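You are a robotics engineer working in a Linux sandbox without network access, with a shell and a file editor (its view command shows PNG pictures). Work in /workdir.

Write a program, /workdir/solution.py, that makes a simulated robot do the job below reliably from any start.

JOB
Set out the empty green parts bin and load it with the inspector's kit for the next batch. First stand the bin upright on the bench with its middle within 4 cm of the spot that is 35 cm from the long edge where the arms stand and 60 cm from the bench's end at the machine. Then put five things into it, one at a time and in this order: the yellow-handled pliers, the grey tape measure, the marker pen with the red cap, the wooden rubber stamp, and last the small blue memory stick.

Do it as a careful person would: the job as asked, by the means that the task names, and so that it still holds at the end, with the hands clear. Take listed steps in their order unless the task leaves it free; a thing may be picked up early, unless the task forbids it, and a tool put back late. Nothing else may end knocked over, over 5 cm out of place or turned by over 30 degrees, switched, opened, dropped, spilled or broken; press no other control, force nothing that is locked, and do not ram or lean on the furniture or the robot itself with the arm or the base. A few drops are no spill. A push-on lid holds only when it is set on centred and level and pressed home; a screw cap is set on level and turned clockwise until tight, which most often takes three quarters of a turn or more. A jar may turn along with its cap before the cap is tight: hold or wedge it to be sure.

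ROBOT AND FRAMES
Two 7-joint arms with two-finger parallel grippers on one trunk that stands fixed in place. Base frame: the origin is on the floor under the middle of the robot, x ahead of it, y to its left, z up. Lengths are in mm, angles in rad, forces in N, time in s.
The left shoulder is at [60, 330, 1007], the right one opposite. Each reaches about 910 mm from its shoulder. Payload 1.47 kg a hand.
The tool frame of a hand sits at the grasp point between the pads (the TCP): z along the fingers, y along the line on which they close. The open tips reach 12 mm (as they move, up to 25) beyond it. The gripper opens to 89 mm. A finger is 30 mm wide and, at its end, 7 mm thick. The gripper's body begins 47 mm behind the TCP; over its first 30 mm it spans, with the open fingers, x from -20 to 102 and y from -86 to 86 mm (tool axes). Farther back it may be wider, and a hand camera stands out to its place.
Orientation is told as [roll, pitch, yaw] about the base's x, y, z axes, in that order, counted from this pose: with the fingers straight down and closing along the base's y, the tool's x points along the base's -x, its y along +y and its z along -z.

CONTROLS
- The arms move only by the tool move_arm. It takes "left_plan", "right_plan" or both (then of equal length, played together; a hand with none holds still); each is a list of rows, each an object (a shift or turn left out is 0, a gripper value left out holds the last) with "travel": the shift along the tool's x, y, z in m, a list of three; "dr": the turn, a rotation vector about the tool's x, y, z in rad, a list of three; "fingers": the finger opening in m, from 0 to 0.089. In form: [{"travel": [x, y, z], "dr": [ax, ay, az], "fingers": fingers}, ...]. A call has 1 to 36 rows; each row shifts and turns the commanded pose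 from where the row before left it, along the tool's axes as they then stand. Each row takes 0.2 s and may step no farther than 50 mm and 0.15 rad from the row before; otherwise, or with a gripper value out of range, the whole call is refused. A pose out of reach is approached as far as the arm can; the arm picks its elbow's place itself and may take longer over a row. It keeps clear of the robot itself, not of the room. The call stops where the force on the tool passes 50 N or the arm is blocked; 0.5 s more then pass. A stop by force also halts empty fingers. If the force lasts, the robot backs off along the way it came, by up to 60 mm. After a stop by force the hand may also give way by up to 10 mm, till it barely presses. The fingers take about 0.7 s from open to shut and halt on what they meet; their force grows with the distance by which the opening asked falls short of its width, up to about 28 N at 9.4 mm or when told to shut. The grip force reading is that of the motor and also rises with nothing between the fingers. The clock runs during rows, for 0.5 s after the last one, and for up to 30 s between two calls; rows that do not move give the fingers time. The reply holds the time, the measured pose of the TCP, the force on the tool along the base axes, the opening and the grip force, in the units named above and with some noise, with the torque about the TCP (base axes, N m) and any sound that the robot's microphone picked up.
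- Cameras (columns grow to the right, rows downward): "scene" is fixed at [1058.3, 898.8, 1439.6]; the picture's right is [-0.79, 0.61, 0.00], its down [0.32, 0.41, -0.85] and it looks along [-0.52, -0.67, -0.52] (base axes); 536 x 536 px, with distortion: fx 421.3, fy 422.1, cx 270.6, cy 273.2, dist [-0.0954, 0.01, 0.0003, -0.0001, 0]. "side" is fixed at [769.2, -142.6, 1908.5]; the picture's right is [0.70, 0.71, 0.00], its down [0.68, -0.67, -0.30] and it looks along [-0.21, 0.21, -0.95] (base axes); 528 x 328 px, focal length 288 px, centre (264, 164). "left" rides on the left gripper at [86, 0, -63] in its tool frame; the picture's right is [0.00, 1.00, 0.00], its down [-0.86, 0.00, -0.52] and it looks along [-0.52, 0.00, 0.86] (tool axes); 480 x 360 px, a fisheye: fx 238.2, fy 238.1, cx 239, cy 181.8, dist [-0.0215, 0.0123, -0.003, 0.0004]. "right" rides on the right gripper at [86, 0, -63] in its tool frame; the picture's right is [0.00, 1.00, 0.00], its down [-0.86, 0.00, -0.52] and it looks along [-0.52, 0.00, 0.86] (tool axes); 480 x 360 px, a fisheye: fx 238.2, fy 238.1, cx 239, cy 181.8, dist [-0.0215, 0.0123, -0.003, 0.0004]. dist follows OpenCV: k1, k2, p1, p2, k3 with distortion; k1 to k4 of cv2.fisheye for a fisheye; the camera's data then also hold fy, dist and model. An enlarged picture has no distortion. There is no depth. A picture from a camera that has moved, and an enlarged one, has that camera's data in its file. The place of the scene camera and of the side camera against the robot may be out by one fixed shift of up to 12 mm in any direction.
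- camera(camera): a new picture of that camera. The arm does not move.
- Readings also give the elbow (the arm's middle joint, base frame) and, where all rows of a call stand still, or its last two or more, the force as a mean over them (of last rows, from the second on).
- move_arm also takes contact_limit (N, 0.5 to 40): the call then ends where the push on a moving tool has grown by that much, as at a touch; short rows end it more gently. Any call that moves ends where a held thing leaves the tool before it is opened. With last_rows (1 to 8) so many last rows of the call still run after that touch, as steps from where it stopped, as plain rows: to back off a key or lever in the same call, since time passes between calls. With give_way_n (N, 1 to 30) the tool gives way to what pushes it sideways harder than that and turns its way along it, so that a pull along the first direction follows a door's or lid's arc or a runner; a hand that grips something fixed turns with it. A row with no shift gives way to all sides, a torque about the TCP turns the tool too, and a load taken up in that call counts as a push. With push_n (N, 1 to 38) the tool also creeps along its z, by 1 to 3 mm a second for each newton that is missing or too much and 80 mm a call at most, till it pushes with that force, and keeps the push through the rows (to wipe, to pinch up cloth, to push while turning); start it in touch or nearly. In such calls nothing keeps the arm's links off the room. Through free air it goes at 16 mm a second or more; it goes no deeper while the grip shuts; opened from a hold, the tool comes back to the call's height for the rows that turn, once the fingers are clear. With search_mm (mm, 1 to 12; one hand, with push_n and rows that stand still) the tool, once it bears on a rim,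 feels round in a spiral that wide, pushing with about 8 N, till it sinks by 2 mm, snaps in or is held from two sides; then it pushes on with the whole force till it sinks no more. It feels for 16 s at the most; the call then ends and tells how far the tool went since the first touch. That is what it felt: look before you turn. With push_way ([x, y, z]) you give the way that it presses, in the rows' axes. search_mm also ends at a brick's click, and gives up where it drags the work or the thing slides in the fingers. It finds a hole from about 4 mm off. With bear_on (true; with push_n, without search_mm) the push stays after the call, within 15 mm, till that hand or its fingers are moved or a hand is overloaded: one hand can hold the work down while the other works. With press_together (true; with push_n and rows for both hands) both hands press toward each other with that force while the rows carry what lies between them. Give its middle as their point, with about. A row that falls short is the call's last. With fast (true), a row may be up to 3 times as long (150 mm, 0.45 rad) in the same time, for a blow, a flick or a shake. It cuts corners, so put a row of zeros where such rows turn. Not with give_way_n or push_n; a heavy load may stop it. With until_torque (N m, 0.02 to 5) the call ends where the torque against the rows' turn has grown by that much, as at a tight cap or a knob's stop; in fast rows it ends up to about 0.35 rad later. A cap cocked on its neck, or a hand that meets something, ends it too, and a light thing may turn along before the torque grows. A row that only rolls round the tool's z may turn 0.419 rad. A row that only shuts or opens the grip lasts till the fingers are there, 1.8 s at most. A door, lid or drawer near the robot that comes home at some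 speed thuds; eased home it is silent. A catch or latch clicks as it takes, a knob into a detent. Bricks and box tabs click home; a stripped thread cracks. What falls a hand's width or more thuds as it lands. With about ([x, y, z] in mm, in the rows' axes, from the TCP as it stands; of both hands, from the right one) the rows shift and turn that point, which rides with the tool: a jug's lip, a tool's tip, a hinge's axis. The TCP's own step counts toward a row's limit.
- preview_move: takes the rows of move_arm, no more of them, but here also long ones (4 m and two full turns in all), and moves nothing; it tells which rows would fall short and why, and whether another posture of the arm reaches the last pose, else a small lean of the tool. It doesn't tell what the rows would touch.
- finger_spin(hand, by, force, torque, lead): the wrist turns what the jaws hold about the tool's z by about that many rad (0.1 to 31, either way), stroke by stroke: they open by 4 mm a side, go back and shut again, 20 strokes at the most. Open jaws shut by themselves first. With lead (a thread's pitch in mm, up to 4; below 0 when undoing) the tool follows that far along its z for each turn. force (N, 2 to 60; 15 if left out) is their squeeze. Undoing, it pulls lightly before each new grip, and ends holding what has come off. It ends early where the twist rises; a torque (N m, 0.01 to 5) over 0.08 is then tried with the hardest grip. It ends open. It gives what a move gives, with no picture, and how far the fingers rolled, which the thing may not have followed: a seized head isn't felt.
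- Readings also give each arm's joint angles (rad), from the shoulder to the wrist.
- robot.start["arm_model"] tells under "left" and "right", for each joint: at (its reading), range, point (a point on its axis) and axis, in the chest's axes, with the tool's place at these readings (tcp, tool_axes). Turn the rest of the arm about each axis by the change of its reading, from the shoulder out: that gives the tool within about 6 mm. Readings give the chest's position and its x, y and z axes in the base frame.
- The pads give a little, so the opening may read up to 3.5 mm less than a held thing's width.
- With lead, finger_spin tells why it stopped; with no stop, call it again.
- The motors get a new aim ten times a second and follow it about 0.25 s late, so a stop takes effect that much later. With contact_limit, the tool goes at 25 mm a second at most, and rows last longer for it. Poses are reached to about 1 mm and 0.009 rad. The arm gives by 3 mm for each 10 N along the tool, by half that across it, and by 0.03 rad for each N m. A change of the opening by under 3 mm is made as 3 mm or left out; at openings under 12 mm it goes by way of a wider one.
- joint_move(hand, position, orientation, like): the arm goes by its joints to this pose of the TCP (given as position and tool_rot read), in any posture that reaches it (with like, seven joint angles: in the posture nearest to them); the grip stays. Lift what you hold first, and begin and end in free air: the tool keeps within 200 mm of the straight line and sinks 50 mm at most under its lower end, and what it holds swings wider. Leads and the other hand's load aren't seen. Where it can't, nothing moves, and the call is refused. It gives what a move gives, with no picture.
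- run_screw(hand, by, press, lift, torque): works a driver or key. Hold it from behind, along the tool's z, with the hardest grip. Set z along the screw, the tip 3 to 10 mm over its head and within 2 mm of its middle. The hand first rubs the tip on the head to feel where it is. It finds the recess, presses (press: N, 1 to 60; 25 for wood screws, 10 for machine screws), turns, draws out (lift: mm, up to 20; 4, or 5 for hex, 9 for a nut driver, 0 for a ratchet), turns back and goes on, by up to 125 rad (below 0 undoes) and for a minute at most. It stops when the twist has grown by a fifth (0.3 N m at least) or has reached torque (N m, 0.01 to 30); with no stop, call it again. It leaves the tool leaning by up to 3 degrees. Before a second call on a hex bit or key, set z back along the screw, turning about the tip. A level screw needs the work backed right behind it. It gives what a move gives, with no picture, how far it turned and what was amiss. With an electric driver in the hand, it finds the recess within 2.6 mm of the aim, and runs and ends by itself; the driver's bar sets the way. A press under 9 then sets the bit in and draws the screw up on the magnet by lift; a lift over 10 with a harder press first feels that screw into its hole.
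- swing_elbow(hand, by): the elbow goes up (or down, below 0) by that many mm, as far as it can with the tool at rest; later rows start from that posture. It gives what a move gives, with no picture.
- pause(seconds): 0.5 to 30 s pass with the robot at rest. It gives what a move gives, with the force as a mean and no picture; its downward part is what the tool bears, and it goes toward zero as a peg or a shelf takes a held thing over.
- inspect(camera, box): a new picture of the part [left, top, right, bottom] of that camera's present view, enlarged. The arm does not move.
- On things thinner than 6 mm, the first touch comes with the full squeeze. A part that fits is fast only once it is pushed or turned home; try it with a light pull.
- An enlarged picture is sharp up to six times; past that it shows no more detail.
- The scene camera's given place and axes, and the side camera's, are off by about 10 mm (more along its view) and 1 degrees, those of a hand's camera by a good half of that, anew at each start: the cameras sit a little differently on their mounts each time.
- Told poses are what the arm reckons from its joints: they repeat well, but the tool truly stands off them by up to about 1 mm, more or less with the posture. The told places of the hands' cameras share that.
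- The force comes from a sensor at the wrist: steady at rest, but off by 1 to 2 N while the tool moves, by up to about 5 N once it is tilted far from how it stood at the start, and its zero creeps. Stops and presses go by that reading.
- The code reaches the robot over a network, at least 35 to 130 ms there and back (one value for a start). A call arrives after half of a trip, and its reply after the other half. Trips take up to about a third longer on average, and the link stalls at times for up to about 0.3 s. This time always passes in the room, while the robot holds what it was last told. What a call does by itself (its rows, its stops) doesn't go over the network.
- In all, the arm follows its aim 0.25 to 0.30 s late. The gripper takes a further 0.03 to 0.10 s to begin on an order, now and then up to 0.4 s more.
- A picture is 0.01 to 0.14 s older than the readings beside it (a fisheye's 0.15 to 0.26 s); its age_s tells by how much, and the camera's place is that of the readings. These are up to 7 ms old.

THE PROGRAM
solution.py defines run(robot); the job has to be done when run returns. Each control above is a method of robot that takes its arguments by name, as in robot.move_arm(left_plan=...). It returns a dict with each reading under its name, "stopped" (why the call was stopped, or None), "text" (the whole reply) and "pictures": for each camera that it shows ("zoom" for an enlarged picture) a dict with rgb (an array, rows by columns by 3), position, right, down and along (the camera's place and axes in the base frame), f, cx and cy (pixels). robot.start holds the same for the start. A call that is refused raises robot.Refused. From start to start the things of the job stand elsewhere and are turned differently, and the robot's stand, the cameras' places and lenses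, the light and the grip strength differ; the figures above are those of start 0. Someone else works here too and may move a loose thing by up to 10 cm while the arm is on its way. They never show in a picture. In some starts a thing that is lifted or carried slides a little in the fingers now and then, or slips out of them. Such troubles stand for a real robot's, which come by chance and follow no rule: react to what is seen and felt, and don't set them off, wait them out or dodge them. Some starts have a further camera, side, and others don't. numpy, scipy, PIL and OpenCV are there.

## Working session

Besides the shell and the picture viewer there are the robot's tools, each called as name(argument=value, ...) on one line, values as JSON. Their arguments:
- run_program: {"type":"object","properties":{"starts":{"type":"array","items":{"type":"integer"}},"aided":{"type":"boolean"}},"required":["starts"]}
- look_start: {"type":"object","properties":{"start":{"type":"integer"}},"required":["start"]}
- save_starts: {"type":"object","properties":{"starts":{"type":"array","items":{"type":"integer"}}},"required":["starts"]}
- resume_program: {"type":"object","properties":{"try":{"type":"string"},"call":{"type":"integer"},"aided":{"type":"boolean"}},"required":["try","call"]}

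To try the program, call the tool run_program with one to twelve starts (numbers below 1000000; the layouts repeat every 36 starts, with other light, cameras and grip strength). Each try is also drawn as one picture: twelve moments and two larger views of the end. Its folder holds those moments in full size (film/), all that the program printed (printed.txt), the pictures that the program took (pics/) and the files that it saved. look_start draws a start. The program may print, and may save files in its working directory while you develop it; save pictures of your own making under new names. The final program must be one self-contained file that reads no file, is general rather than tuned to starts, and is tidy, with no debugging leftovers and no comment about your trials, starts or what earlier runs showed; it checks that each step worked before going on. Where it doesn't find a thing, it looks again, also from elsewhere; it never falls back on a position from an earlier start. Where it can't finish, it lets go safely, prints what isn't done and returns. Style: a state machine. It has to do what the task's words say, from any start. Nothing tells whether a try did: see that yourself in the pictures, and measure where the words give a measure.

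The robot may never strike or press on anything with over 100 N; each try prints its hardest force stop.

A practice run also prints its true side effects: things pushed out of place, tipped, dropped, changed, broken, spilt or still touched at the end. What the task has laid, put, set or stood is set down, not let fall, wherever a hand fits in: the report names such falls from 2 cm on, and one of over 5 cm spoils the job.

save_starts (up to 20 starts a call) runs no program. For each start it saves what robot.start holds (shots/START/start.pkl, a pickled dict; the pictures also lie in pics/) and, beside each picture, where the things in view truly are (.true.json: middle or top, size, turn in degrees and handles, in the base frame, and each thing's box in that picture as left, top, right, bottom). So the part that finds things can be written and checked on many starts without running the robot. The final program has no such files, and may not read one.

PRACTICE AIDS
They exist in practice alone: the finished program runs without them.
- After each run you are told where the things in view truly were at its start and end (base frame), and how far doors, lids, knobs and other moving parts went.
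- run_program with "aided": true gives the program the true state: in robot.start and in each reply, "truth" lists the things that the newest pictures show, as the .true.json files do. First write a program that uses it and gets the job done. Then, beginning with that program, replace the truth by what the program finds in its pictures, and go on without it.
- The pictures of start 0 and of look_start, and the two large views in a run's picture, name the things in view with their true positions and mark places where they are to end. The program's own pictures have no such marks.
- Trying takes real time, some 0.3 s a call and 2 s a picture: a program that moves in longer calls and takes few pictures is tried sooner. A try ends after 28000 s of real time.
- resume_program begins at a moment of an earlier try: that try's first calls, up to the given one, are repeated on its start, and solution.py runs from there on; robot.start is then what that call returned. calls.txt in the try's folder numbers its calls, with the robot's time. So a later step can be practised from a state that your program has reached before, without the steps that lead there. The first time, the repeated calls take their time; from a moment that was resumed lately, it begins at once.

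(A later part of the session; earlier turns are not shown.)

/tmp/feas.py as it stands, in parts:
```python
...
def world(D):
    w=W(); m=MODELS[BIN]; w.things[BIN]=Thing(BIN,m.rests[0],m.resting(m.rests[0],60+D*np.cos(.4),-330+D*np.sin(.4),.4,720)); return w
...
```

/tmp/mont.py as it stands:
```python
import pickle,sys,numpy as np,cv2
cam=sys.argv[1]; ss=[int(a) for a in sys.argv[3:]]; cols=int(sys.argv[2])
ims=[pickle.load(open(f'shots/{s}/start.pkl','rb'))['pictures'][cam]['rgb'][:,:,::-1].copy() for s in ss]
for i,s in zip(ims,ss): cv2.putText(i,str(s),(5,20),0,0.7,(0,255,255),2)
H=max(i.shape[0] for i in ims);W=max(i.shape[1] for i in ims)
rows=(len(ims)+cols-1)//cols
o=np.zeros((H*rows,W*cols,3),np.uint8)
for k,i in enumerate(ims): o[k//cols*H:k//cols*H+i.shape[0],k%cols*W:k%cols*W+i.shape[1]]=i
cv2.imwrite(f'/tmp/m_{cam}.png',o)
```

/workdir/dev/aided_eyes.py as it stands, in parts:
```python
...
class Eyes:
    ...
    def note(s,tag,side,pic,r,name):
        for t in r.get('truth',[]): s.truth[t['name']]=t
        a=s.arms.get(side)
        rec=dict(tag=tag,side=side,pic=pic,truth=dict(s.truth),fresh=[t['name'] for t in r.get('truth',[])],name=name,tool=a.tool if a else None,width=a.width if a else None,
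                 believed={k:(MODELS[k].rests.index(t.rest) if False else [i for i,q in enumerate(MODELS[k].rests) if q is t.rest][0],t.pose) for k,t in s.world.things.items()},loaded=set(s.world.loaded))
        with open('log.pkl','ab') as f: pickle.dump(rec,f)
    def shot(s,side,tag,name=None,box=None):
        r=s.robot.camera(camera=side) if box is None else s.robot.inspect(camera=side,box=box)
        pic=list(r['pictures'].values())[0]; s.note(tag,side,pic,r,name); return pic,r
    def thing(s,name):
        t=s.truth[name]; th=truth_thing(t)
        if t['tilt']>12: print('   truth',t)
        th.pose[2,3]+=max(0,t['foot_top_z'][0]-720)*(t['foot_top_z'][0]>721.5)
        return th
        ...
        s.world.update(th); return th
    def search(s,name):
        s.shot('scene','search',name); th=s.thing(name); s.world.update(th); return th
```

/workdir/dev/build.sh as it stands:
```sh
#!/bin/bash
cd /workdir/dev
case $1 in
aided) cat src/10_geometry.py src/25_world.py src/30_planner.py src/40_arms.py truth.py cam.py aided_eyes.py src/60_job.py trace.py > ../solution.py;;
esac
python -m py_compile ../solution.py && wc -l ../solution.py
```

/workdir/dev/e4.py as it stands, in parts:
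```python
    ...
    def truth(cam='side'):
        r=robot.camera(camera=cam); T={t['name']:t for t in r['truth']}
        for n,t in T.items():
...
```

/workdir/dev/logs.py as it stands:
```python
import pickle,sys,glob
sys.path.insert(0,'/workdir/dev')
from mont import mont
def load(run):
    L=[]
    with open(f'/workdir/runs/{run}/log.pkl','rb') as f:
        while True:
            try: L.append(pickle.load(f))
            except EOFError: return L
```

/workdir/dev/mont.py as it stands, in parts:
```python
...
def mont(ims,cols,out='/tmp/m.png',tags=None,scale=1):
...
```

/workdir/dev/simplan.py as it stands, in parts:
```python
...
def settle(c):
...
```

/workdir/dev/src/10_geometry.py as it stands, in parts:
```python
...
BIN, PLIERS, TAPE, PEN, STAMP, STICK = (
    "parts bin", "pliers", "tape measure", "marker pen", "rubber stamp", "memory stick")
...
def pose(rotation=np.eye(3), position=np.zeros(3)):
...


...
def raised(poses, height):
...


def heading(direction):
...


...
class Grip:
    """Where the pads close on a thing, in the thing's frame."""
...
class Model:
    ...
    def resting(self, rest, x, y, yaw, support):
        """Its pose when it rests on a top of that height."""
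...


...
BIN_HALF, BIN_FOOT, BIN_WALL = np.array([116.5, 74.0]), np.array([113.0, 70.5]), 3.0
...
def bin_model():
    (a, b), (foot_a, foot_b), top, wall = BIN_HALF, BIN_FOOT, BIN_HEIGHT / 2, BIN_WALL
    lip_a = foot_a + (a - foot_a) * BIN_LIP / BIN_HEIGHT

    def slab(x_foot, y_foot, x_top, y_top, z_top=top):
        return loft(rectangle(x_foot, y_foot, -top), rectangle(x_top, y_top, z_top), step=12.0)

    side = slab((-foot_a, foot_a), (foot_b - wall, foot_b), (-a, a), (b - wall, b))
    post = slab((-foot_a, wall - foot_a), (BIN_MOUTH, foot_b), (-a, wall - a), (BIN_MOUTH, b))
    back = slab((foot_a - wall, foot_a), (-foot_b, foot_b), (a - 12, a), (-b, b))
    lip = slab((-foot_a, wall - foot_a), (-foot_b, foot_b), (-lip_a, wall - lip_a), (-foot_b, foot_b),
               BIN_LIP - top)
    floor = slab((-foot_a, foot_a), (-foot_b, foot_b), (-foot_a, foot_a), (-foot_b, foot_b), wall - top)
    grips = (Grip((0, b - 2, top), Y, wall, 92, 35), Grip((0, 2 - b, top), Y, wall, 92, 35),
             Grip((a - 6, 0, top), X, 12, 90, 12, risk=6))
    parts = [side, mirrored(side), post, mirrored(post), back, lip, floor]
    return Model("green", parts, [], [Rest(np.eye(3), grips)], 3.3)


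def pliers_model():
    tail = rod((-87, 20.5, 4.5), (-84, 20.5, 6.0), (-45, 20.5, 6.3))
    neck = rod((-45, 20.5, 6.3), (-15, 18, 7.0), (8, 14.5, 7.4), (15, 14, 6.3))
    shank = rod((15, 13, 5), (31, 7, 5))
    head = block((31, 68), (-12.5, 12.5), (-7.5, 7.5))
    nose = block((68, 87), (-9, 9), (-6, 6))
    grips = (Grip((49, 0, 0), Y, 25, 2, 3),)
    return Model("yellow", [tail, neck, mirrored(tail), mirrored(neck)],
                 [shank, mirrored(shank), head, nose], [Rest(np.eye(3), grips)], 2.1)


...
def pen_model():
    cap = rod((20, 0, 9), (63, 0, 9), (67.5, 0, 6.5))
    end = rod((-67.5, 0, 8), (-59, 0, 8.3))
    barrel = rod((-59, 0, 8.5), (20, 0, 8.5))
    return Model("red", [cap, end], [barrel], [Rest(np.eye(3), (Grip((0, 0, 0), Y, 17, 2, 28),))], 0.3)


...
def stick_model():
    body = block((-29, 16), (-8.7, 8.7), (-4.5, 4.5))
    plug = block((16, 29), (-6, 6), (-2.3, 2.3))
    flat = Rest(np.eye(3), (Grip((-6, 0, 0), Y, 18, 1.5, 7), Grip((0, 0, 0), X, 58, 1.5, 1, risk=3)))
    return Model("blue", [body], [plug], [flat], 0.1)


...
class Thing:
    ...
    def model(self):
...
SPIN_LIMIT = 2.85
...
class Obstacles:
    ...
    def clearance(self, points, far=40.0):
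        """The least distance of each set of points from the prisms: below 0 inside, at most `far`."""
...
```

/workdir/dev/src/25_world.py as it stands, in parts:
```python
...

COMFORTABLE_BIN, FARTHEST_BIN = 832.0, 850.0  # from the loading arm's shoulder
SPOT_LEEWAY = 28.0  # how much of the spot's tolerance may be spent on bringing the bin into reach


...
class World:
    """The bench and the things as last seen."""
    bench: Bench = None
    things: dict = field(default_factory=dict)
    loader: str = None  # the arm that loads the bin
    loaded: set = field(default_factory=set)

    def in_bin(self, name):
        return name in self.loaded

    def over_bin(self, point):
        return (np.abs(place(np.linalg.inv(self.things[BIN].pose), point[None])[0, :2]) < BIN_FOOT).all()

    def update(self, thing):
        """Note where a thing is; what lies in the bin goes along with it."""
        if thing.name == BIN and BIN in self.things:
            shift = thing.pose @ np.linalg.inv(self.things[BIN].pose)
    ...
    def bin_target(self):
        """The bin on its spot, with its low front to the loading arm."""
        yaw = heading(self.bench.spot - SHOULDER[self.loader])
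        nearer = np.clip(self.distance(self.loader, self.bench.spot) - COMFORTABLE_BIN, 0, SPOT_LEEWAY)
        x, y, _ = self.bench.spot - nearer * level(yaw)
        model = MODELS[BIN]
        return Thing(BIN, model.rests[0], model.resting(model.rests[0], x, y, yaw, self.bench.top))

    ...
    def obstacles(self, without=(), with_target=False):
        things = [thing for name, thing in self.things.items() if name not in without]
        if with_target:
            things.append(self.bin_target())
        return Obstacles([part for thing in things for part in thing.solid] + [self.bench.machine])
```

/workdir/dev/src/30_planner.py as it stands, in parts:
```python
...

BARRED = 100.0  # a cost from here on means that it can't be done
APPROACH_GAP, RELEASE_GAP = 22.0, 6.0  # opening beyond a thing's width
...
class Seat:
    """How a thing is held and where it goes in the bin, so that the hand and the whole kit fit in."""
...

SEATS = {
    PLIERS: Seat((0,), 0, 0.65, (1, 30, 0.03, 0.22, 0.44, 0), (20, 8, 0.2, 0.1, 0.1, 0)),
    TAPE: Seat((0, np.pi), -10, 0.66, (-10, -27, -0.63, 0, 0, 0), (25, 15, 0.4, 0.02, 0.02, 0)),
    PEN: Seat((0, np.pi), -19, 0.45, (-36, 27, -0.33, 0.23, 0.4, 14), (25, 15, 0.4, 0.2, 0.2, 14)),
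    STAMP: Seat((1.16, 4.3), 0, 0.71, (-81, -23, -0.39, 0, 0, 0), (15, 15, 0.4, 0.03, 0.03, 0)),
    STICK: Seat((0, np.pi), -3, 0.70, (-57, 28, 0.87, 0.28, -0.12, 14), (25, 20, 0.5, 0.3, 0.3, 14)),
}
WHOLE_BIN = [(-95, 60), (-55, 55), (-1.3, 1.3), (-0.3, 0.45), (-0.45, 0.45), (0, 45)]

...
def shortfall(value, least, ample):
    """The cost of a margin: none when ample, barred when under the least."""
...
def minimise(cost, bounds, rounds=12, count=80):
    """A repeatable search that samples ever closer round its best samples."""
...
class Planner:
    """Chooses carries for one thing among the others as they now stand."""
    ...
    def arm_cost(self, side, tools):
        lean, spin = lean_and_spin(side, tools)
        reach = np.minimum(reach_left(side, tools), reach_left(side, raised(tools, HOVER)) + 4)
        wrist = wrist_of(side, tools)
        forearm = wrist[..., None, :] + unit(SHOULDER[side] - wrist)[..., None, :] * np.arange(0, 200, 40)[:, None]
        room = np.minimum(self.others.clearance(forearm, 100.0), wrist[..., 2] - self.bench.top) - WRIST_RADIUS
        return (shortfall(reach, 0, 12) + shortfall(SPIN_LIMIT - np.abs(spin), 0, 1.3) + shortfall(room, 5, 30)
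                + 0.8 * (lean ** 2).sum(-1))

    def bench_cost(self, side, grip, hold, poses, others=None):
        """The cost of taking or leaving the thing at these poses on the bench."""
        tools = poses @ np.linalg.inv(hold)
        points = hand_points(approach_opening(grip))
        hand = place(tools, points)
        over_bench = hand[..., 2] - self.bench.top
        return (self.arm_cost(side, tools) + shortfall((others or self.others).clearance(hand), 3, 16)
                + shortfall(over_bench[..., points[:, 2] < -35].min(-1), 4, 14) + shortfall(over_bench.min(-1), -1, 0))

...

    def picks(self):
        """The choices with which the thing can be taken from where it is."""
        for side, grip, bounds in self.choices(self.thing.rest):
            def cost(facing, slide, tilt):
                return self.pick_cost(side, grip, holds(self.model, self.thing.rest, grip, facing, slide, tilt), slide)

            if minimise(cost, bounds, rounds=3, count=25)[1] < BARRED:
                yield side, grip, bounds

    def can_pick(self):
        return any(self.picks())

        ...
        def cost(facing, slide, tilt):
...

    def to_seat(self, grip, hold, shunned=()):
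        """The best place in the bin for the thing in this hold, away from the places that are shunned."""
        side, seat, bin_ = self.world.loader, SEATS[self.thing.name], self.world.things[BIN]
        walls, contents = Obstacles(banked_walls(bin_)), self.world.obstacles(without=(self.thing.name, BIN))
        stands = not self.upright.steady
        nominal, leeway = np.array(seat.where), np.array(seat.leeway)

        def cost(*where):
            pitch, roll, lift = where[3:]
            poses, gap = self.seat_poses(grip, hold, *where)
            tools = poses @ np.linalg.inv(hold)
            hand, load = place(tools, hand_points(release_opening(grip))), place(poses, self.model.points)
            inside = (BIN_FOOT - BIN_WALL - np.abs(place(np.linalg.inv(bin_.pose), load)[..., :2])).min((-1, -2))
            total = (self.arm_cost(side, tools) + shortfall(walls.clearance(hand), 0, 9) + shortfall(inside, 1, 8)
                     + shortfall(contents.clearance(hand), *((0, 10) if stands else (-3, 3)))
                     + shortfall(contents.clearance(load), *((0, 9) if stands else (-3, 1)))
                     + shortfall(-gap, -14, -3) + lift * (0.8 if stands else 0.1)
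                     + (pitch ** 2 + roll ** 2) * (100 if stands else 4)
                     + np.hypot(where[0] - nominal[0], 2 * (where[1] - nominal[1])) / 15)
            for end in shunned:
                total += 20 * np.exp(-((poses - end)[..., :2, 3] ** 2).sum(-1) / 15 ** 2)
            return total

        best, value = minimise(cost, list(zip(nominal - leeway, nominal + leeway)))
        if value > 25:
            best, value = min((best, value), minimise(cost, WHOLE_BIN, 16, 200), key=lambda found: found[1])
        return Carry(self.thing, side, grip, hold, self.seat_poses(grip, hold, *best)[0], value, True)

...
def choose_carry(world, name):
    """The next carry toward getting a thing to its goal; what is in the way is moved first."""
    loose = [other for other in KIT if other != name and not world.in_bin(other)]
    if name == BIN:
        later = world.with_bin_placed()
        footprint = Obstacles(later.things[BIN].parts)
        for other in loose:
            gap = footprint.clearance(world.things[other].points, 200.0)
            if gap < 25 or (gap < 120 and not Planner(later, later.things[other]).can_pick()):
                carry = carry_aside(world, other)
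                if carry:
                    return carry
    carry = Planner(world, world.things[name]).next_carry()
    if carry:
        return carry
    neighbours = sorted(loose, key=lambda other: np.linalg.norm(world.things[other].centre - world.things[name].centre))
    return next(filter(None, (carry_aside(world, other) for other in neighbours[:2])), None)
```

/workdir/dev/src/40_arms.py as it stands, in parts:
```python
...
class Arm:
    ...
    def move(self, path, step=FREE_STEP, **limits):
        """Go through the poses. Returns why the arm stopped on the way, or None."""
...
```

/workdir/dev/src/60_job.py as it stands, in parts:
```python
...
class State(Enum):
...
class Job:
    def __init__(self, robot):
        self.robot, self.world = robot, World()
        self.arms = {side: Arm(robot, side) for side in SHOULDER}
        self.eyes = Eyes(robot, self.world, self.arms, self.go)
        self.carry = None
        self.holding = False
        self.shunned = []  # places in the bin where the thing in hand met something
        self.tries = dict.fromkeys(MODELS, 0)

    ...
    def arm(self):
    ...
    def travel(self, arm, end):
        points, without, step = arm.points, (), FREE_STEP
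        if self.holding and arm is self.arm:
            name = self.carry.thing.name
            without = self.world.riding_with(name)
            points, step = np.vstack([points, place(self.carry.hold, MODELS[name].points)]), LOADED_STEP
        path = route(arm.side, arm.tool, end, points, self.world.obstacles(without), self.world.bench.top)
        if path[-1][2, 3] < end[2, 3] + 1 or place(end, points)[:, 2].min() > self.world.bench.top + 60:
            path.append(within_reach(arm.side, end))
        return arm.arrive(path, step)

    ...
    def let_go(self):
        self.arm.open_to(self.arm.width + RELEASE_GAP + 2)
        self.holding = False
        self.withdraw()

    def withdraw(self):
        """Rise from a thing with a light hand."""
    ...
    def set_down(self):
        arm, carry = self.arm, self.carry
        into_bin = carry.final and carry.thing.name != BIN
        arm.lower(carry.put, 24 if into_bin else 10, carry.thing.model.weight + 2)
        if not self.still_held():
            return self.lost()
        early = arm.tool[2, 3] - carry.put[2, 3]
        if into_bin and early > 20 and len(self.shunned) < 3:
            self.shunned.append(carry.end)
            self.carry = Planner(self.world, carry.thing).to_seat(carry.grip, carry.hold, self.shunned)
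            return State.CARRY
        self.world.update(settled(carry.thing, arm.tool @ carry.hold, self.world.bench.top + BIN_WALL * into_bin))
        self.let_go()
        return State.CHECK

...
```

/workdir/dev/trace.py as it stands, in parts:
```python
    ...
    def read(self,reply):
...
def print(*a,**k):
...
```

```bash
cd /workdir/dev; python - <<'E'
import re
def sub(f,a,b):
    s=open(f).read(); assert s.count(a)==1,(f,a,s.count(a)); open(f,'w').write(s.replace(a,b))
g='src/10_geometry.py'
sub(g,"grips = (Grip((49, 0, 0), Y, 25, 2, 3),)","grips = (Grip((-10, 0, 0), Y, 50, 1.5, 9),)")
sub(g,"back = slab((foot_a - wall, foot_a), (-foot_b, foot_b), (a - 12, a), (-b, b))","back = slab((foot_a - wall, foot_a), (-foot_b, foot_b), (a - 12, a), (-b, b))")
sub(g,"Grip((0, 0, 0), Y, 17, 2, 28)","Grip((0, 0, 0), Y, 17, 2, 30)")
sub(g,"Grip((-6, 0, 0), Y, 18, 1.5, 7)","Grip((-6, 0, 0), Y, 18, 1.5, 9)")
E
grep -n "back" /workdir/dev/e5.py /workdir/dev/e6.py | head; cat /workdir/dev/e6.py; ls /workdir/runs/008_start34; sed -n 1,30p /workdir/runs/008_start34/trace.txt
```

```text
def run(robot):
    job=Job(robot); w=job.world; e=job.eyes; arm=job.arms['right']
    w.bench=Bench(720.,np.array([470.,-620,720]),0.)
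    def tr(n):
        r=robot.camera(camera='right'); 
        for t in r['truth']: e.truth[t['name']]=t
        return e.truth[n]
    for k in MODELS:
        if k in e.truth: w.update(e.thing(k))
    big=robot.start['right_position'][1]<-200
    for n,g,pitch in ((PLIERS,Grip((-10,0,0),Y,50,1,0),.55 if big else .36),(PEN,Grip((0,0,0),Y,17,2,0),.9 if big else .6),(STICK,Grip((-6,0,0),Y,18,1,0),1.0)):
        m=MODELS[n]; th=e.thing(n); w.update(th)
        cands=[holds(m,m.rests[0],g,np.array(f),np.array(0.),np.array(.6)) for f in(0,np.pi)]
        h=min(cands,key=lambda h:abs(lean_and_spin('right',th.pose@np.linalg.inv(h))[1]))
        pick=th.pose@np.linalg.inv(h); job.holding=False
        arm.open_to(g.width+22); job.go('right',raised(pick,70)); arm.lower(pick,0,3); arm.open_to(0); arm.rise(70)
        t=tr(n); exp=arm.tool@h; print(n,arm.width,'d',(exp[:3,:3].T@(np.array(t['centre'])-exp[:3,3])).round(1),'yaw',t['yaw'],np.degrees(th.yaw))
        put=pick@pose(turn(Y,-pitch)); put=raised(put,720-place(put@h,m.points)[:,2].min())
        arm.move([raised(put,30)]); arm.lower(put,5,1.5); t=tr(n); print('  release',t['centre'],t['tilt'],t['foot_top_z'])
        arm.open_to(arm.width+8); arm.settle(); arm.rise(70); t=tr(n); print('  after',t['centre'],t['tilt'])
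calls.txt
film
film.png
log.pkl
pics
printed.txt
solution.py
trace.txt
[81s #31] survey->PLAN  cpu0.3
[81s #31] plan->APPROACH parts bin left w12 final=False cost 7.4 from [887. 176. 782.] to [744. 214. 782.] cpu1.4
   look parts bin moved 0.0 0.00 [887. 176. 782.] tilt 0
[104s #44] grasp->CHECK width 34.0 off [ 0.5  0.6 99.5] cpu0.0
   look parts bin moved 5.4 0.00 [889. 181. 782.] tilt 0
[107s #48] plan->APPROACH parts bin left w12 final=False cost 7.4 from [889. 181. 782.] to [746. 219. 782.] cpu1.0
   look parts bin moved 0.0 0.00 [889. 181. 782.] tilt 0
[128s #61] grasp->CHECK width 34.0 off [-0.3  0.3 99.5] cpu0.0
   look parts bin moved 81.0 0.02 [891. 100. 782.] tilt 0
[131s #65] plan->APPROACH parts bin left w12 final=False cost 7.8 from [891. 100. 782.] to [729. 146. 782.] cpu1.1
   look parts bin moved 0.0 0.00 [891. 100. 782.] tilt 0
[153s #78] grasp->CHECK width 34.0 off [ 0.2  0.7 99.9] cpu0.0
   look parts bin moved 5.4 0.00 [893. 105. 782.] tilt 0
[155s #82] plan->APPROACH parts bin left w12 final=False cost 7.8 from [893. 105. 782.] to [735. 172. 782.] cpu1.1
   look parts bin moved 0.0 0.00 [893. 105. 782.] tilt 0
[177s #95] grasp->CHECK width 34.0 off [ -0.   -0.  100.3] cpu0.0
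   look parts bin moved 5.8 0.00 [896. 110. 782.] tilt 0
[180s #99] plan->APPROACH parts bin left w12 final=False cost 7.8 from [896. 110. 782.] to [738. 144. 782.] cpu1.1
   look parts bin moved 0.0 0.00 [896. 110. 782.] tilt 0
[202s #112] grasp->CHECK width 34.0 off [ 0.6  0.5 99.6] cpu0.0
   look parts bin moved 4.5 0.00 [898. 114. 782.] tilt 0
[204s #116] plan->APPROACH parts bin left w12 final=False cost 7.8 from [898. 114. 782.] to [737. 178. 782.] cpu1.2
   look parts bin moved 0.0 0.00 [898. 114. 782.] tilt 0
[226s #129] grasp->CHECK width 34.0 off [  0.6  -0.4 100.1] cpu0.0
   look parts bin moved 5.4 0.00 [900. 119. 782.] tilt 0
[228s #133] plan->APPROACH parts bin left w12 final=False cost 7.9 from [900. 119. 782.] to [730. 164. 782.] cpu1.2
   look parts bin moved 0.0 0.00 [900. 119. 782.] tilt 0
[250s #146] grasp->CHECK width 34.0 off [  0.    0.8 100.4] cpu0.0
   look parts bin moved 5.1 0.00 [901. 124. 782.] tilt 0
[253s #150] plan->APPROACH parts bin left w12 final=False cost 7.8 from [901. 124. 782.] to [742. 192. 782.] cpu1.2
```

```bash
cd /workdir/dev; python - <<'E'
from logs import *
L=load('007_start0')
print([(i,l['tag'],l['side'][:1],(l['name'] or '').split()[-1:]) for i,l in enumerate(L)])
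S=[l for l in L if l['tag']=='survey']
mont([l['pic']['rgb'] for l in S],3)
E
```

```text
[(0, 'start', 's', []), (1, 'start', 'r', []), (2, 'start', 'l', []), (3, 'start', 's', []), (4, 'survey', 'r', []), (5, 'survey', 'r', []), (6, 'survey', 'r', []), (7, 'survey', 'r', []), (8, 'survey', 'l', []), (9, 'survey', 'l', []), (10, 'survey', 'l', []), (11, 'survey', 'l', []), (12, 'look', 'l', ['bin']), (13, 'zoom', 'l', ['bin']), (14, 'look', 'l', ['bin']), (15, 'zoom', 'l', ['bin']), (16, 'look', 'r', ['pliers']), (17, 'zoom', 'r', ['pliers']), (18, 'look', 'r', ['pliers']), (19, 'zoom', 'r', ['pliers']), (20, 'look', 'r', ['bin']), (21, 'zoom', 'r', ['bin']), (22, 'look', 'r', ['measure']), (23, 'zoom', 'r', ['measure']), (24, 'look', 'r', ['measure']), (25, 'zoom', 'r', ['measure']), (26, 'look', 'r', ['bin']), (27, 'zoom', 'r', ['bin']), (28, 'look', 'r', ['pen']), (29, 'zoom', 'r', ['pen']), (30, 'look', 'r', ['pen']), (31, 'zoom', 'r', ['pen']), (32, 'look', 'r', ['bin']), (33, 'zoom', 'r', ['bin']), (34, 'look', 'r', ['stamp']), (35, 'zoom', 'r', ['stamp']), (36, 'look', 'r', ['stamp']), (37, 'zoom', 'r', ['stamp']), (38, 'look', 'r', ['bin']), (39, 'zoom', 'r', ['bin']), (40, 'look', 'r', ['stick']), (41, 'zoom', 'r', ['stick']), (42, 'look', 'r', ['stick']), (43, 'zoom', 'r', ['stick']), (44, 'look', 'r', ['bin']), (45, 'zoom', 'r', ['bin'])]
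```

View /tmp/m.png

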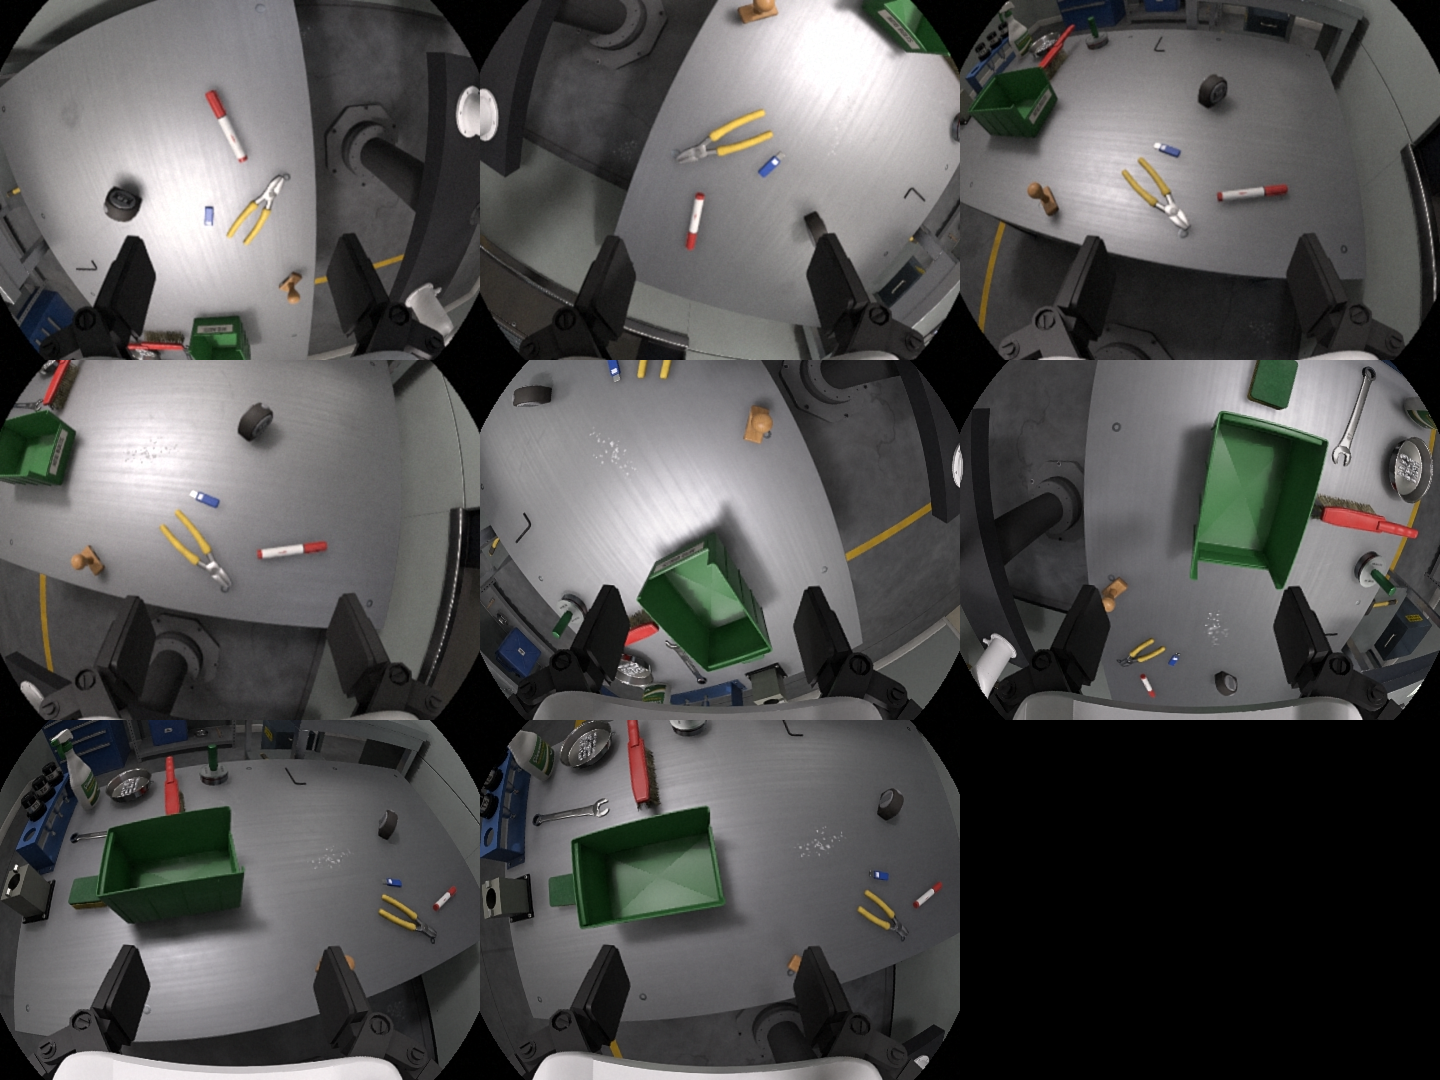

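```bash
cd /workdir/dev; cat > ed.py <<'E'
def sub(f,a,b):
    f='/workdir/dev/'+f; s=open(f).read(); assert s.count(a)==1,(f,a,s.count(a)); open(f,'w').write(s.replace(a,b))
E
python - <<'E'
from ed import sub
g='src/10_geometry.py'
sub(g,"(a - 12, a), (-b, b))","(a - wall, a), (-b, b))")
sub(g,"Grip((a - 6, 0, top), X, 12, 90, 12, risk=6)","Grip((a - 2, 0, top), X, wall, 90, 12, risk=6)")
w='src/25_world.py'
sub(w,"COMFORTABLE_BIN, FARTHEST_BIN = 832.0, 850.0","COMFORTABLE_BIN, FARTHEST_BIN = 820.0, 850.0")
sub(w,"SPOT_LEEWAY = 28.0  # how much of the spot's tolerance may be spent on bringing the bin into reach",
"SPOT_LEEWAY = 28.0  # how much of the spot's tolerance may be spent on bringing the bin into reach\nBIN_ASKEW = -0.1  # from facing the loading arm's shoulder")
sub(w,"model.resting(model.rests[0], x, y, yaw, self.bench.top))","model.resting(model.rests[0], x, y, yaw + BIN_ASKEW, self.bench.top))")
sub(w,"    loaded: set = field(default_factory=set)\n","    loaded: set = field(default_factory=set)\n    clutter: list = field(default_factory=list)  # outlines of what else stands on the bench\n    shunned: list = field(default_factory=list)  # tool poses on the way to which the hand met something\n")
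sub(w,"for part in thing.solid] + [self.bench.machine])","for part in thing.solid] + self.clutter + [self.bench.machine])")
p='src/30_planner.py'
s=open(p).read()
i=s.index("SEATS = {"); j=s.index("WHOLE_BIN")
s=s[:i]+'''SEATS = {
    PLIERS: Seat((0,), -3, 0.77, (18.5, 5, -0.58, 0.04, 0.49, 0), (15, 8, 0.15, 0.1, 0.1, 0)),
    TAPE: Seat((0, np.pi), -2, 0.58, (-67, -26.5, -0.7, 0, 0, 0), (15, 12, 0.3, 0.02, 0.02, 0)),
    PEN: Seat((0, np.pi), -22, 0.55, (23, 16, 0.6, 0, -0.29, 14), (25, 15, 0.4, 0.2, 0.2, 14)),
    STAMP: Seat((1.7, 4.82), 0, 0.47, (-68, 24, 1.0, 0, 0, 0), (18, 15, 0.4, 0.03, 0.03, 0)),
    STICK: Seat((0, np.pi), 4, 0.25, (5, 13, 0.2, -0.38, 0.1, 18), (35, 20, 0.6, 0.4, 0.3, 18)),
}
'''+s[j:]
open(p,'w').write(s)
sub(p,"""        return (shortfall(reach, 0, 12) + shortfall(SPIN_LIMIT - np.abs(spin), 0, 1.3) + shortfall(room, 5, 30)
                + 0.8 * (lean ** 2).sum(-1))""","""        shunned = sum(25 * np.exp(-((tools - tool)[..., :3, :] ** 2 / (0.1, 0.1, 0.1, 150)).sum((-1, -2)))
                      for tool in self.world.shunned)
        return (shortfall(reach, -1, 7) + shortfall(SPIN_LIMIT - np.abs(spin), 0, 1.3) + shortfall(room, 5, 30)
                + 0.8 * (lean ** 2).sum(-1) + shunned)""")
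sub(p,".clearance(hand), 3, 16)",".clearance(hand), 8, 20)")
sub(p,'''    def to_seat(self, grip, hold, shunned=()):
        """The best place in the bin for the thing in this hold, away from the places that are shunned."""''','''    def to_seat(self, grip, hold):
        """The best place in the bin for the thing in this hold."""''')
s=open(p).read()
i=s.index("            total = (self.arm_cost"); j=s.index("        best, value = minimise(cost, list(zip(nominal")
s=s[:i]+'''            fall = poses[..., 2, 3] - lying_height - lift
            return (self.arm_cost(side, tools) + shortfall(walls.clearance(hand), 0, 11) + shortfall(inside, 1, 8)
                    + shortfall(contents.clearance(hand), *((0, 10) if stands else (-4, 1)))
                    + shortfall(contents.clearance(load), *((0, 8) if stands else (-4, 0)))
                    + shortfall(-gap, -14, -3) + np.maximum(fall - 12, 0) ** 2 / 25 + lift * (0.8 if stands else 0.08)
                    + (pitch ** 2 + roll ** 2) * (100 if stands else 2)
                    + np.hypot(where[0] - nominal[0], 2 * (where[1] - nominal[1])) / 15)

'''+s[j:]
s=s.replace("        stands = not self.upright.steady\n","        stands = not self.upright.steady\n        lying_height = self.model.resting(self.upright, 0, 0, 0, self.bench.top + BIN_WALL)[2, 3]\n")
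open(p,'w').write(s)
sub(p,"if gap < 25 or (gap < 120 and not Planner(later, later.things[other]).can_pick()):","if gap < 25 or (gap < 150 and not Planner(later, later.things[other]).easily_picked()):")
sub(p,'''    def picks(self):
        """The choices with which the thing can be taken from where it is."""''','''    def picks(self, limit=BARRED):
        """The choices with which the thing can be taken from where it is at less than this cost."""''')
sub(p,"rounds=3, count=25)[1] < BARRED:","rounds=3, count=25)[1] < limit:")
sub(p,"""    def can_pick(self):
        return any(self.picks())""","""    def easily_picked(self):
        return any(self.picks(EASY))""")
sub(p,"BARRED = 100.0  # a cost from here on means that it can't be done","EASY, BARRED = 9.0, 100.0  # costs up to which a pick has room to spare, and from which a thing can't be done")
E
export OMP_NUM_THREADS=1; (python simplan.py $(seq 0 17) > /tmp/a.txt & python simplan.py $(seq 18 35) > /tmp/b.txt; wait); cat /tmp/a.txt /tmp/b.txt
```

```text
0 r stic~r18c1@743,-189 bin>l3c0 plie>r50c3 meas~r32c2@818,-255 meas>r32c1 pen>r17c1 stam>r32c1 stic>r18c2 9s
1 r bin~l3c1@813,60 bin>r3c1 plie>r50c3 meas~r71c7@648,-288 meas>r32c1 pen>r17c2 stam>r32c1 stic~r58c7@731,-241 stic>r18c3 9s
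2 r plie~l50c3@597,27 stic~r18c2@560,-135 bin>l3c4 plie>r50c3 meas>r32c1 pen>r17c2 stam>r32c1 stic>r18c3 9s
3 r bin>l3c1 plie~r50c4@607,-185 plie>r50c3 meas>r32c1 pen>r17c2 stam>r32c1 stic>r18c5 4s
4 r bin>r3c0 plie>r50c3 meas>r32c1 pen>r17c1 stam>r32c1 stic~r18c3@696,-225 stic>r18c3 4s
5 r bin>l3c1 plie>r50c3 meas>r32c1 pen>r17c1 stam>r32c1 stic>r18c3 2s
6 r plie~l50c4@593,-111 bin>l3c0 plie>r50c3 meas>r32c1 pen>r17c1 stam>r32c1 stic>r18c3 3s
7 r bin>l3c0 plie>r50c3 meas>r32c1 pen>r17c2 stam>r32c1 stic>r18c2 2s
8 r stic~r18c2@660,-127 bin>l3c4 plie>r50c3 meas~r71c4@819,-234 meas>r32c1 pen>r17c2 stam>r32c1 stic>r18c4 6s
9 r bin~l3c0@767,262 bin>l3c0 plie>r50c3 meas>r32c1 pen>r17c2 stam>r32c1 stic~r18c3@689,-207 stic>r18c2 6s
10 r stic~r18c1@738,-188 bin>l3c0 plie>r50c3 meas>r32c1 pen>r17c1 stam>r32c1 stic>r18c3 4s
11 r bin>l3c0 plie>r50c3 meas>r32c1 pen>r17c1 stam>r32c1 stic>r18c3 2s
12 r bin>l3c1 plie>r50c4 meas>r32c3 pen>r17c2 stam>r32c1 stic~r18c4@757,-269 stic>r18c2 3s
13 r bin~l3c1@786,207 bin>l3c1 plie>r50c4 meas>r32c1 pen>r17c1 stam>r32c1 stic>r18c3 4s
14 r stic~r18c2@782,-152 bin>l3c0 plie~l50c3@572,-21 plie>r50c3 meas~r32c9@627,-58 meas>r32c1 pen>r17c2 stam>r32c2 stic>r18c3 6s
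15 r plie~l50c4@593,-108 bin>l3c0 plie>r50c3 meas~r71c5@800,-418 meas>r32c1 pen>r17c2 stam>r32c1 stic>r18c3 4s
16 r bin~l3c0@764,241 bin>l3c0 plie>r50c3 meas>r32c1 pen>r17c2 stam>r32c1 stic~r58c6@653,-169 stic>r18c2 6s
17 r plie~l50c3@581,-39 bin>l3c0 plie>r50c3 meas~r71c4@800,-211 meas>r32c1 pen>r17c1 stam>r32c1 stic~r18c3@661,-153 stic>r18c2 7s
18 r bin~l3c1@806,250 bin>l3c1 plie>r50c3 meas>r32c1 pen>r17c2 stam>r32c1 stic>r18c3 5s
19 l bin~l3c1@812,201 bin>l3c1 plie>l50c3 meas~r32c2@704,-71 meas>l32c1 pen~r17c2@633,-297 pen>l17c2 stam>l32c1 stic~r18c4@675,-124 stic>l18c4 9s
20 r bin~l3c0@772,263 bin>l3c0 plie>r50c3 meas~r71c4@820,-273 meas>r32c1 pen>r17c2 stam>r32c1 stic~r18c4@714,-158 stic>r18c3 9s
21 r bin~l3c0@799,179 bin>l3c0 plie>r50c3 meas~r71c4@820,-283 meas>r32c1 pen>r17c1 stam>r32c1 stic~r18c3@753,-203 stic>r18c3 9s
22 r bin>l3c0 plie>r50c3 meas>r32c1 pen>r17c2 stam~l32c1@619,119 stam>r32c1 stic~r18c5@720,-166 stic>r18c4 5s
23 r bin~l3c1@794,76 bin>r3c0 plie>r50c3 meas~r32c5@586,-225 meas>r32c1 pen>r17c1 stam>r32c1 stic>r18c3 6s
24 r stic~r18c2@667,-228 bin>l3c4 plie>r50c3 meas~r32c3@647,-127 meas>r32c1 pen>r17c2 stam>r32c1 stic>r18c4 6s
25 r plie~r50c3@628,-89 bin>l3c0 plie>r50c3 meas~r71c4@820,-244 meas>r32c1 pen>r17c2 stam>r32c1 stic~r18c7@725,-167 stic>r18c4 5s
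26 r plie~l50c3@584,-115 bin~l3c0@797,216 bin>l3c0 plie>r50c3 meas~r71c4@820,-235 meas>r32c1 pen>r17c1 stam>r32c1 stic>r18c3 7s
27 r stic~r18c2@653,-87 bin>l3c0 plie>r50c3 meas>r32c1 pen>r17c2 stam>r32c1 stic>r18c3 5s
28 r stic~r18c2@686,-151 bin~l3c0@778,304 bin>l3c0 plie~l50c3@581,8 plie>r50c3 meas>r32c5 pen>r17c2 stam>r32c1 stic>r18c4 6s
29 r plie~r50c3@631,-131 bin~l3c2@797,205 bin>l3c0 plie>r50c3 meas>r32c1 pen>r17c2 stam>r32c1 stic~r18c5@776,-208 stic>r18c2 6s
30 r bin~l3c0@758,144 bin>l3c0 plie>r50c8 meas>r32c1 pen>r17c2 stam>r32c1 stic>r18c2 5s
31 r bin>l3c1 plie>r50c3 meas>r32c1 pen>r17c1 stam>r32c1 stic~r18c3@735,-228 stic>r18c3 3s
32 r bin~l3c0@805,300 bin>l3c0 plie~r50c4@573,-144 plie>r50c3 meas~r71c4@820,-243 meas>r32c1 pen>r17c2 stam>r32c1 stic>r18c2 6s
33 r bin~l3c1@788,87 bin>r3c0 plie>r50c3 meas>r32c1 pen>r17c2 stam>r32c1 stic>r18c2 3s
34 r bin~l3c7@735,227 bin>l3c0 plie>r50c3 meas~r32c8@790,-154 meas>r32c1 pen>r17c2 stam>r32c1 stic>r18c3 3s
35 r stic~r18c2@629,-30 bin>l3c0 plie>r50c3 meas>r32c1 pen>r17c2 stam>r32c1 stic>r18c3 4s
```

```bash
cd /workdir/dev; python - <<'E'
from ed import sub
j='src/60_job.py'
sub(j,"        self.shunned = []  # places in the bin where the thing in hand met something\n","        self.reseatings = 0\n")
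sub(j,"        self.shunned = []\n        return State.APPROACH","        self.reseatings = 0\n        return State.APPROACH")
sub(j,"""            self.withdraw()
            return State.CHECK
        arm.move([raised(arm.tool, max""","""            self.world.shunned.append(pick)
            self.withdraw()
            return State.CHECK
        arm.move([raised(arm.tool, max""")
sub(j,"""        if into_bin and early > 20 and len(self.shunned) < 3:
            self.shunned.append(carry.end)
            self.carry = Planner(self.world, carry.thing).to_seat(carry.grip, carry.hold, self.shunned)
            return State.CARRY
""","""        if into_bin and early > 20 and self.reseatings < 4:
            self.reseatings += 1
            self.world.shunned.append(carry.put)
            self.carry = Planner(self.world, carry.thing).to_seat(carry.grip, carry.hold)
            return State.CARRY
        arm.move([raised(arm.tool, -0.7)])
""")
sub(j,"""        into_bin = carry.final and carry.thing.name != BIN
""","""        into_bin = carry.final and carry.thing.name != BIN
        self.eyes.look_in_hand(carry)
""")
sub(j,"""        if self.holding and arm is self.arm:""","""        if self.holding and arm is self.arm:""")
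sub('aided_eyes.py',"    def search(s,name):","""    def look_in_hand(s,carry):
        side,name=carry.side,carry.thing.name; s.arms[side].settle(); s.hold=carry.hold; pic,r=s.shot(side,'held',name); s.hold=None
        if name not in [t['name'] for t in r['truth']]: print('   held not in view'); return
        t=s.truth[name]; tool=s.arms[side].tool; exp=tool@carry.hold; c=np.array(t['centre'],float)
        if name==PLIERS: exp=exp@pose(position=(0,-8,0))
        print('   in hand',name,'shift(tool axes)',np.round(tool[:3,:3].T@(c-exp[:3,3]),1),'tilt',t['tilt'],'expected',round(np.degrees(np.arccos(exp[2,2]))),'yaw',t['yaw'],round(np.degrees(heading(exp[:3,0]))))
    def search(s,name):""")
sub('aided_eyes.py',"loaded=set(s.world.loaded))","loaded=set(s.world.loaded),hold=getattr(s,'hold',None))")
E
./build.sh aided
```

```text
1225 ../solution.py
```

run_program(starts=[70,55,38,44,50,61,64,57], aided=true)

```text
start 70: the program ran to its end; ended at 458 s after 281 calls; force stops 0; side effects: none; picture: runs/011_start70/film.png
truly, at the start (base frame, mm): parts bin middle [887.0, 176.0, 782.0], turned 155.0 degrees; robot bench top [1000.0, 135.0, 720.0], turned 180.0 degrees; pliers middle [566.0, -99.0, 728.0], turned -98.0 degrees; tape measure middle [791.0, -148.0, 753.0], turned -90.0 degrees; marker pen middle [611.0, -318.0, 729.0], turned -132.0 degrees; rubber stamp middle [579.0, 51.0, 759.0], turned -175.0 degrees; memory stick middle [671.0, -122.0, 724.0], turned 83.0 degrees
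truly, at the end (base frame, mm): parts bin middle [816.0, 36.0, 782.0], turned -70.0 degrees; robot bench top [1000.0, 135.0, 720.0], turned 180.0 degrees; pliers middle [835.0, 61.0, 732.0], turned 166.0 degrees; tape measure middle [764.0, -11.0, 757.0], turned 158.0 degrees; marker pen middle [830.0, 60.0, 747.0], turned -126.0 degrees; rubber stamp middle [747.0, 38.0, 763.0], turned 159.0 degrees; memory stick middle [806.0, 60.0, 745.0], turned 50.0 degrees
The tape measure slipped out of the fingers.
The memory stick slipped out of the fingers.

start 55: the program ran to its end; ended at 504 s after 302 calls; force stops 0; side effects: none; picture: runs/011_start55/film.png
truly, at the start (base frame, mm): parts bin middle [827.0, 209.0, 782.0], turned 13.0 degrees; robot bench top [1050.0, 135.0, 720.0], turned 180.0 degrees; pliers middle [592.0, -43.0, 728.0], turned 91.0 degrees; tape measure middle [843.0, -216.0, 753.0], turned -43.0 degrees; marker pen middle [635.0, -305.0, 729.0], turned -122.0 degrees; rubber stamp middle [587.0, 124.0, 759.0], turned -172.0 degrees; memory stick middle [739.0, -159.0, 724.0], turned -171.0 degrees
truly, at the end (base frame, mm): parts bin middle [863.0, 58.0, 782.0], turned -114.0 degrees; robot bench top [1050.0, 135.0, 720.0], turned 180.0 degrees; pliers middle [890.0, 64.0, 732.0], turned 124.0 degrees; tape measure middle [794.0, 61.0, 757.0], turned -65.0 degrees; marker pen middle [893.0, 52.0, 746.0], turned 11.0 degrees; rubber stamp middle [812.0, 113.0, 763.0], turned -63.0 degrees; memory stick middle [874.0, 72.0, 743.0], turned 14.0 degrees

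start 38: the program ran to its end; ended at 524 s after 296 calls; force stops 0; side effects: none; picture: runs/011_start38/film.png
truly, at the start (base frame, mm): parts bin middle [788.0, 332.0, 782.0], turned 178.0 degrees; robot bench top [1000.0, 135.0, 720.0], turned 180.0 degrees; pliers middle [661.0, 41.0, 728.0], turned 71.0 degrees; tape measure middle [786.0, -144.0, 753.0], turned 79.0 degrees; marker pen middle [679.0, -244.0, 729.0], turned -34.0 degrees; rubber stamp middle [552.0, 194.0, 759.0], turned -152.0 degrees; memory stick middle [700.0, -100.0, 724.0], turned 180.0 degrees
truly, at the end (base frame, mm): parts bin middle [815.0, 37.0, 782.0], turned -70.0 degrees; robot bench top [1000.0, 135.0, 720.0], turned 180.0 degrees; pliers middle [595.0, -47.0, 728.0], turned -2.0 degrees; tape measure middle [786.0, -144.0, 753.0], turned 79.0 degrees; marker pen middle [679.0, -244.0, 729.0], turned -34.0 degrees; rubber stamp middle [552.0, 194.0, 759.0], turned -152.0 degrees; memory stick middle [560.0, -136.0, 724.0], turned -72.0 degrees
The parts bin slipped out of the fingers.
Not finished: too many tries with the pliers.

start 44: the program ran to its end; ended at 146 s after 71 calls; force stops 0; side effects: bolt bin is still touched; picture: runs/011_start44/film.png
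truly, at the start (base frame, mm): parts bin middle [751.0, 264.0, 782.0], turned 179.0 degrees; robot bench top [1000.0, 135.0, 720.0], turned 180.0 degrees; pliers middle [535.0, -60.0, 728.0], turned -96.0 degrees; tape measure middle [823.0, -231.0, 753.0], turned 106.0 degrees; marker pen middle [648.0, -292.0, 729.0], turned 91.0 degrees; rubber stamp middle [625.0, 74.0, 759.0], turned 118.0 degrees; memory stick middle [762.0, -119.0, 724.0], turned 122.0 degrees
truly, at the end (base frame, mm): parts bin middle [818.0, 92.0, 825.0], turned -83.0 degrees; robot bench top [1000.0, 135.0, 720.0], turned 180.0 degrees; pliers middle [535.0, -60.0, 728.0], turned -96.0 degrees; tape measure middle [823.0, -231.0, 753.0], turned 106.0 degrees; marker pen middle [648.0, -292.0, 729.0], turned 91.0 degrees; rubber stamp middle [625.0, 74.0, 759.0], turned 118.0 degrees; memory stick middle [660.0, -126.0, 724.0], turned 112.0 degrees; six millimetre hex key middle [1130.0, 0.0, 723.0], turned 180.0 degrees; chip brush middle [1070.0, 370.0, 759.0], turned -177.0 degrees; plug gauge middle [1150.0, 250.0, 777.0], turned 180.0 degrees
Not finished: the arm was stopped with the parts bin in hand.

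start 50: the program ran to its end; ended at 477 s after 294 calls; force stops 0; side effects: none; picture: runs/011_start50/film.png
truly, at the start (base frame, mm): parts bin middle [796.0, 373.0, 782.0], turned 1.0 degrees; robot bench top [1000.0, 135.0, 720.0], turned 180.0 degrees; pliers middle [577.0, -29.0, 728.0], turned 36.0 degrees; tape measure middle [908.0, -160.0, 753.0], turned 50.0 degrees; marker pen middle [653.0, -199.0, 729.0], turned 144.0 degrees; rubber stamp middle [633.0, 149.0, 759.0], turned -177.0 degrees; memory stick middle [776.0, -103.0, 724.0], turned -27.0 degrees
truly, at the end (base frame, mm): parts bin middle [816.0, 36.0, 782.0], turned -70.0 degrees; robot bench top [1000.0, 135.0, 720.0], turned 180.0 degrees; pliers middle [835.0, 58.0, 732.0], turned 167.0 degrees; tape measure middle [764.0, -10.0, 757.0], turned -21.0 degrees; marker pen middle [835.0, 57.0, 747.0], turned -128.0 degrees; rubber stamp middle [745.0, 36.0, 763.0], turned 160.0 degrees; memory stick middle [809.0, 55.0, 745.0], turned 63.0 degrees

start 61: the program ran to its end; ended at 475 s after 295 calls; force stops 0; side effects: none; picture: runs/011_start61/film.png
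truly, at the start (base frame, mm): parts bin middle [805.0, 224.0, 782.0], turned -90.0 degrees; robot bench top [1000.0, 135.0, 720.0], turned 180.0 degrees; pliers middle [609.0, -3.0, 728.0], turned 180.0 degrees; tape measure middle [865.0, -234.0, 753.0], turned 102.0 degrees; marker pen middle [624.0, -264.0, 729.0], turned -53.0 degrees; rubber stamp middle [563.0, 93.0, 759.0], turned -61.0 degrees; memory stick middle [823.0, -127.0, 724.0], turned -177.0 degrees
truly, at the end (base frame, mm): parts bin middle [816.0, 37.0, 782.0], turned -70.0 degrees; robot bench top [1000.0, 135.0, 720.0], turned 180.0 degrees; pliers middle [834.0, 62.0, 732.0], turned 164.0 degrees; tape measure middle [764.0, -8.0, 757.0], turned 158.0 degrees; marker pen middle [841.0, 52.0, 746.0], turned 53.0 degrees; rubber stamp middle [749.0, 39.0, 763.0], turned -21.0 degrees; memory stick middle [801.0, 58.0, 741.0], turned 66.0 degrees

start 64: the program ran to its end; ended at 526 s after 316 calls; force stops 0; side effects: none; picture: runs/011_start64/film.png
truly, at the start (base frame, mm): parts bin middle [827.0, 302.0, 782.0], turned 174.0 degrees; robot bench top [1000.0, 135.0, 720.0], turned 180.0 degrees; pliers middle [607.0, 76.0, 728.0], turned 19.0 degrees; tape measure middle [828.0, -160.0, 753.0], turned 139.0 degrees; marker pen middle [660.0, -266.0, 729.0], turned -4.0 degrees; rubber stamp middle [582.0, 183.0, 759.0], turned 19.0 degrees; memory stick middle [746.0, -107.0, 724.0], turned 155.0 degrees
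truly, at the end (base frame, mm): parts bin middle [814.0, 36.0, 782.0], turned -70.0 degrees; robot bench top [1000.0, 135.0, 720.0], turned 180.0 degrees; pliers middle [831.0, 61.0, 732.0], turned 167.0 degrees; tape measure middle [761.0, -10.0, 757.0], turned 159.0 degrees; marker pen middle [841.0, 51.0, 746.0], turned 59.0 degrees; rubber stamp middle [743.0, 37.0, 763.0], turned -20.0 degrees; memory stick middle [812.0, 51.0, 743.0], turned 55.0 degrees

start 57: the program ran to its end; ended at 513 s after 313 calls; force stops 0; side effects: none; picture: runs/011_start57/film.png
truly, at the start (base frame, mm): parts bin middle [797.0, 180.0, 782.0], turned 82.0 degrees; robot bench top [1000.0, 85.0, 720.0], turned 180.0 degrees; pliers middle [562.0, -113.0, 728.0], turned -145.0 degrees; tape measure middle [823.0, -250.0, 753.0], turned -75.0 degrees; marker pen middle [675.0, -310.0, 729.0], turned 79.0 degrees; rubber stamp middle [591.0, 97.0, 759.0], turned 155.0 degrees; memory stick middle [752.0, -191.0, 724.0], turned 124.0 degrees
truly, at the end (base frame, mm): parts bin middle [818.0, -13.0, 782.0], turned -73.0 degrees; robot bench top [1000.0, 85.0, 720.0], turned 180.0 degrees; pliers middle [841.0, 12.0, 732.0], turned 160.0 degrees; tape measure middle [763.0, -57.0, 757.0], turned 155.0 degrees; marker pen middle [841.0, 5.0, 747.0], turned 53.0 degrees; rubber stamp middle [750.0, -8.0, 763.0], turned 157.0 degrees; memory stick middle [819.0, 6.0, 746.0], turned 54.0 degrees
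The memory stick slipped out of the fingers.
```

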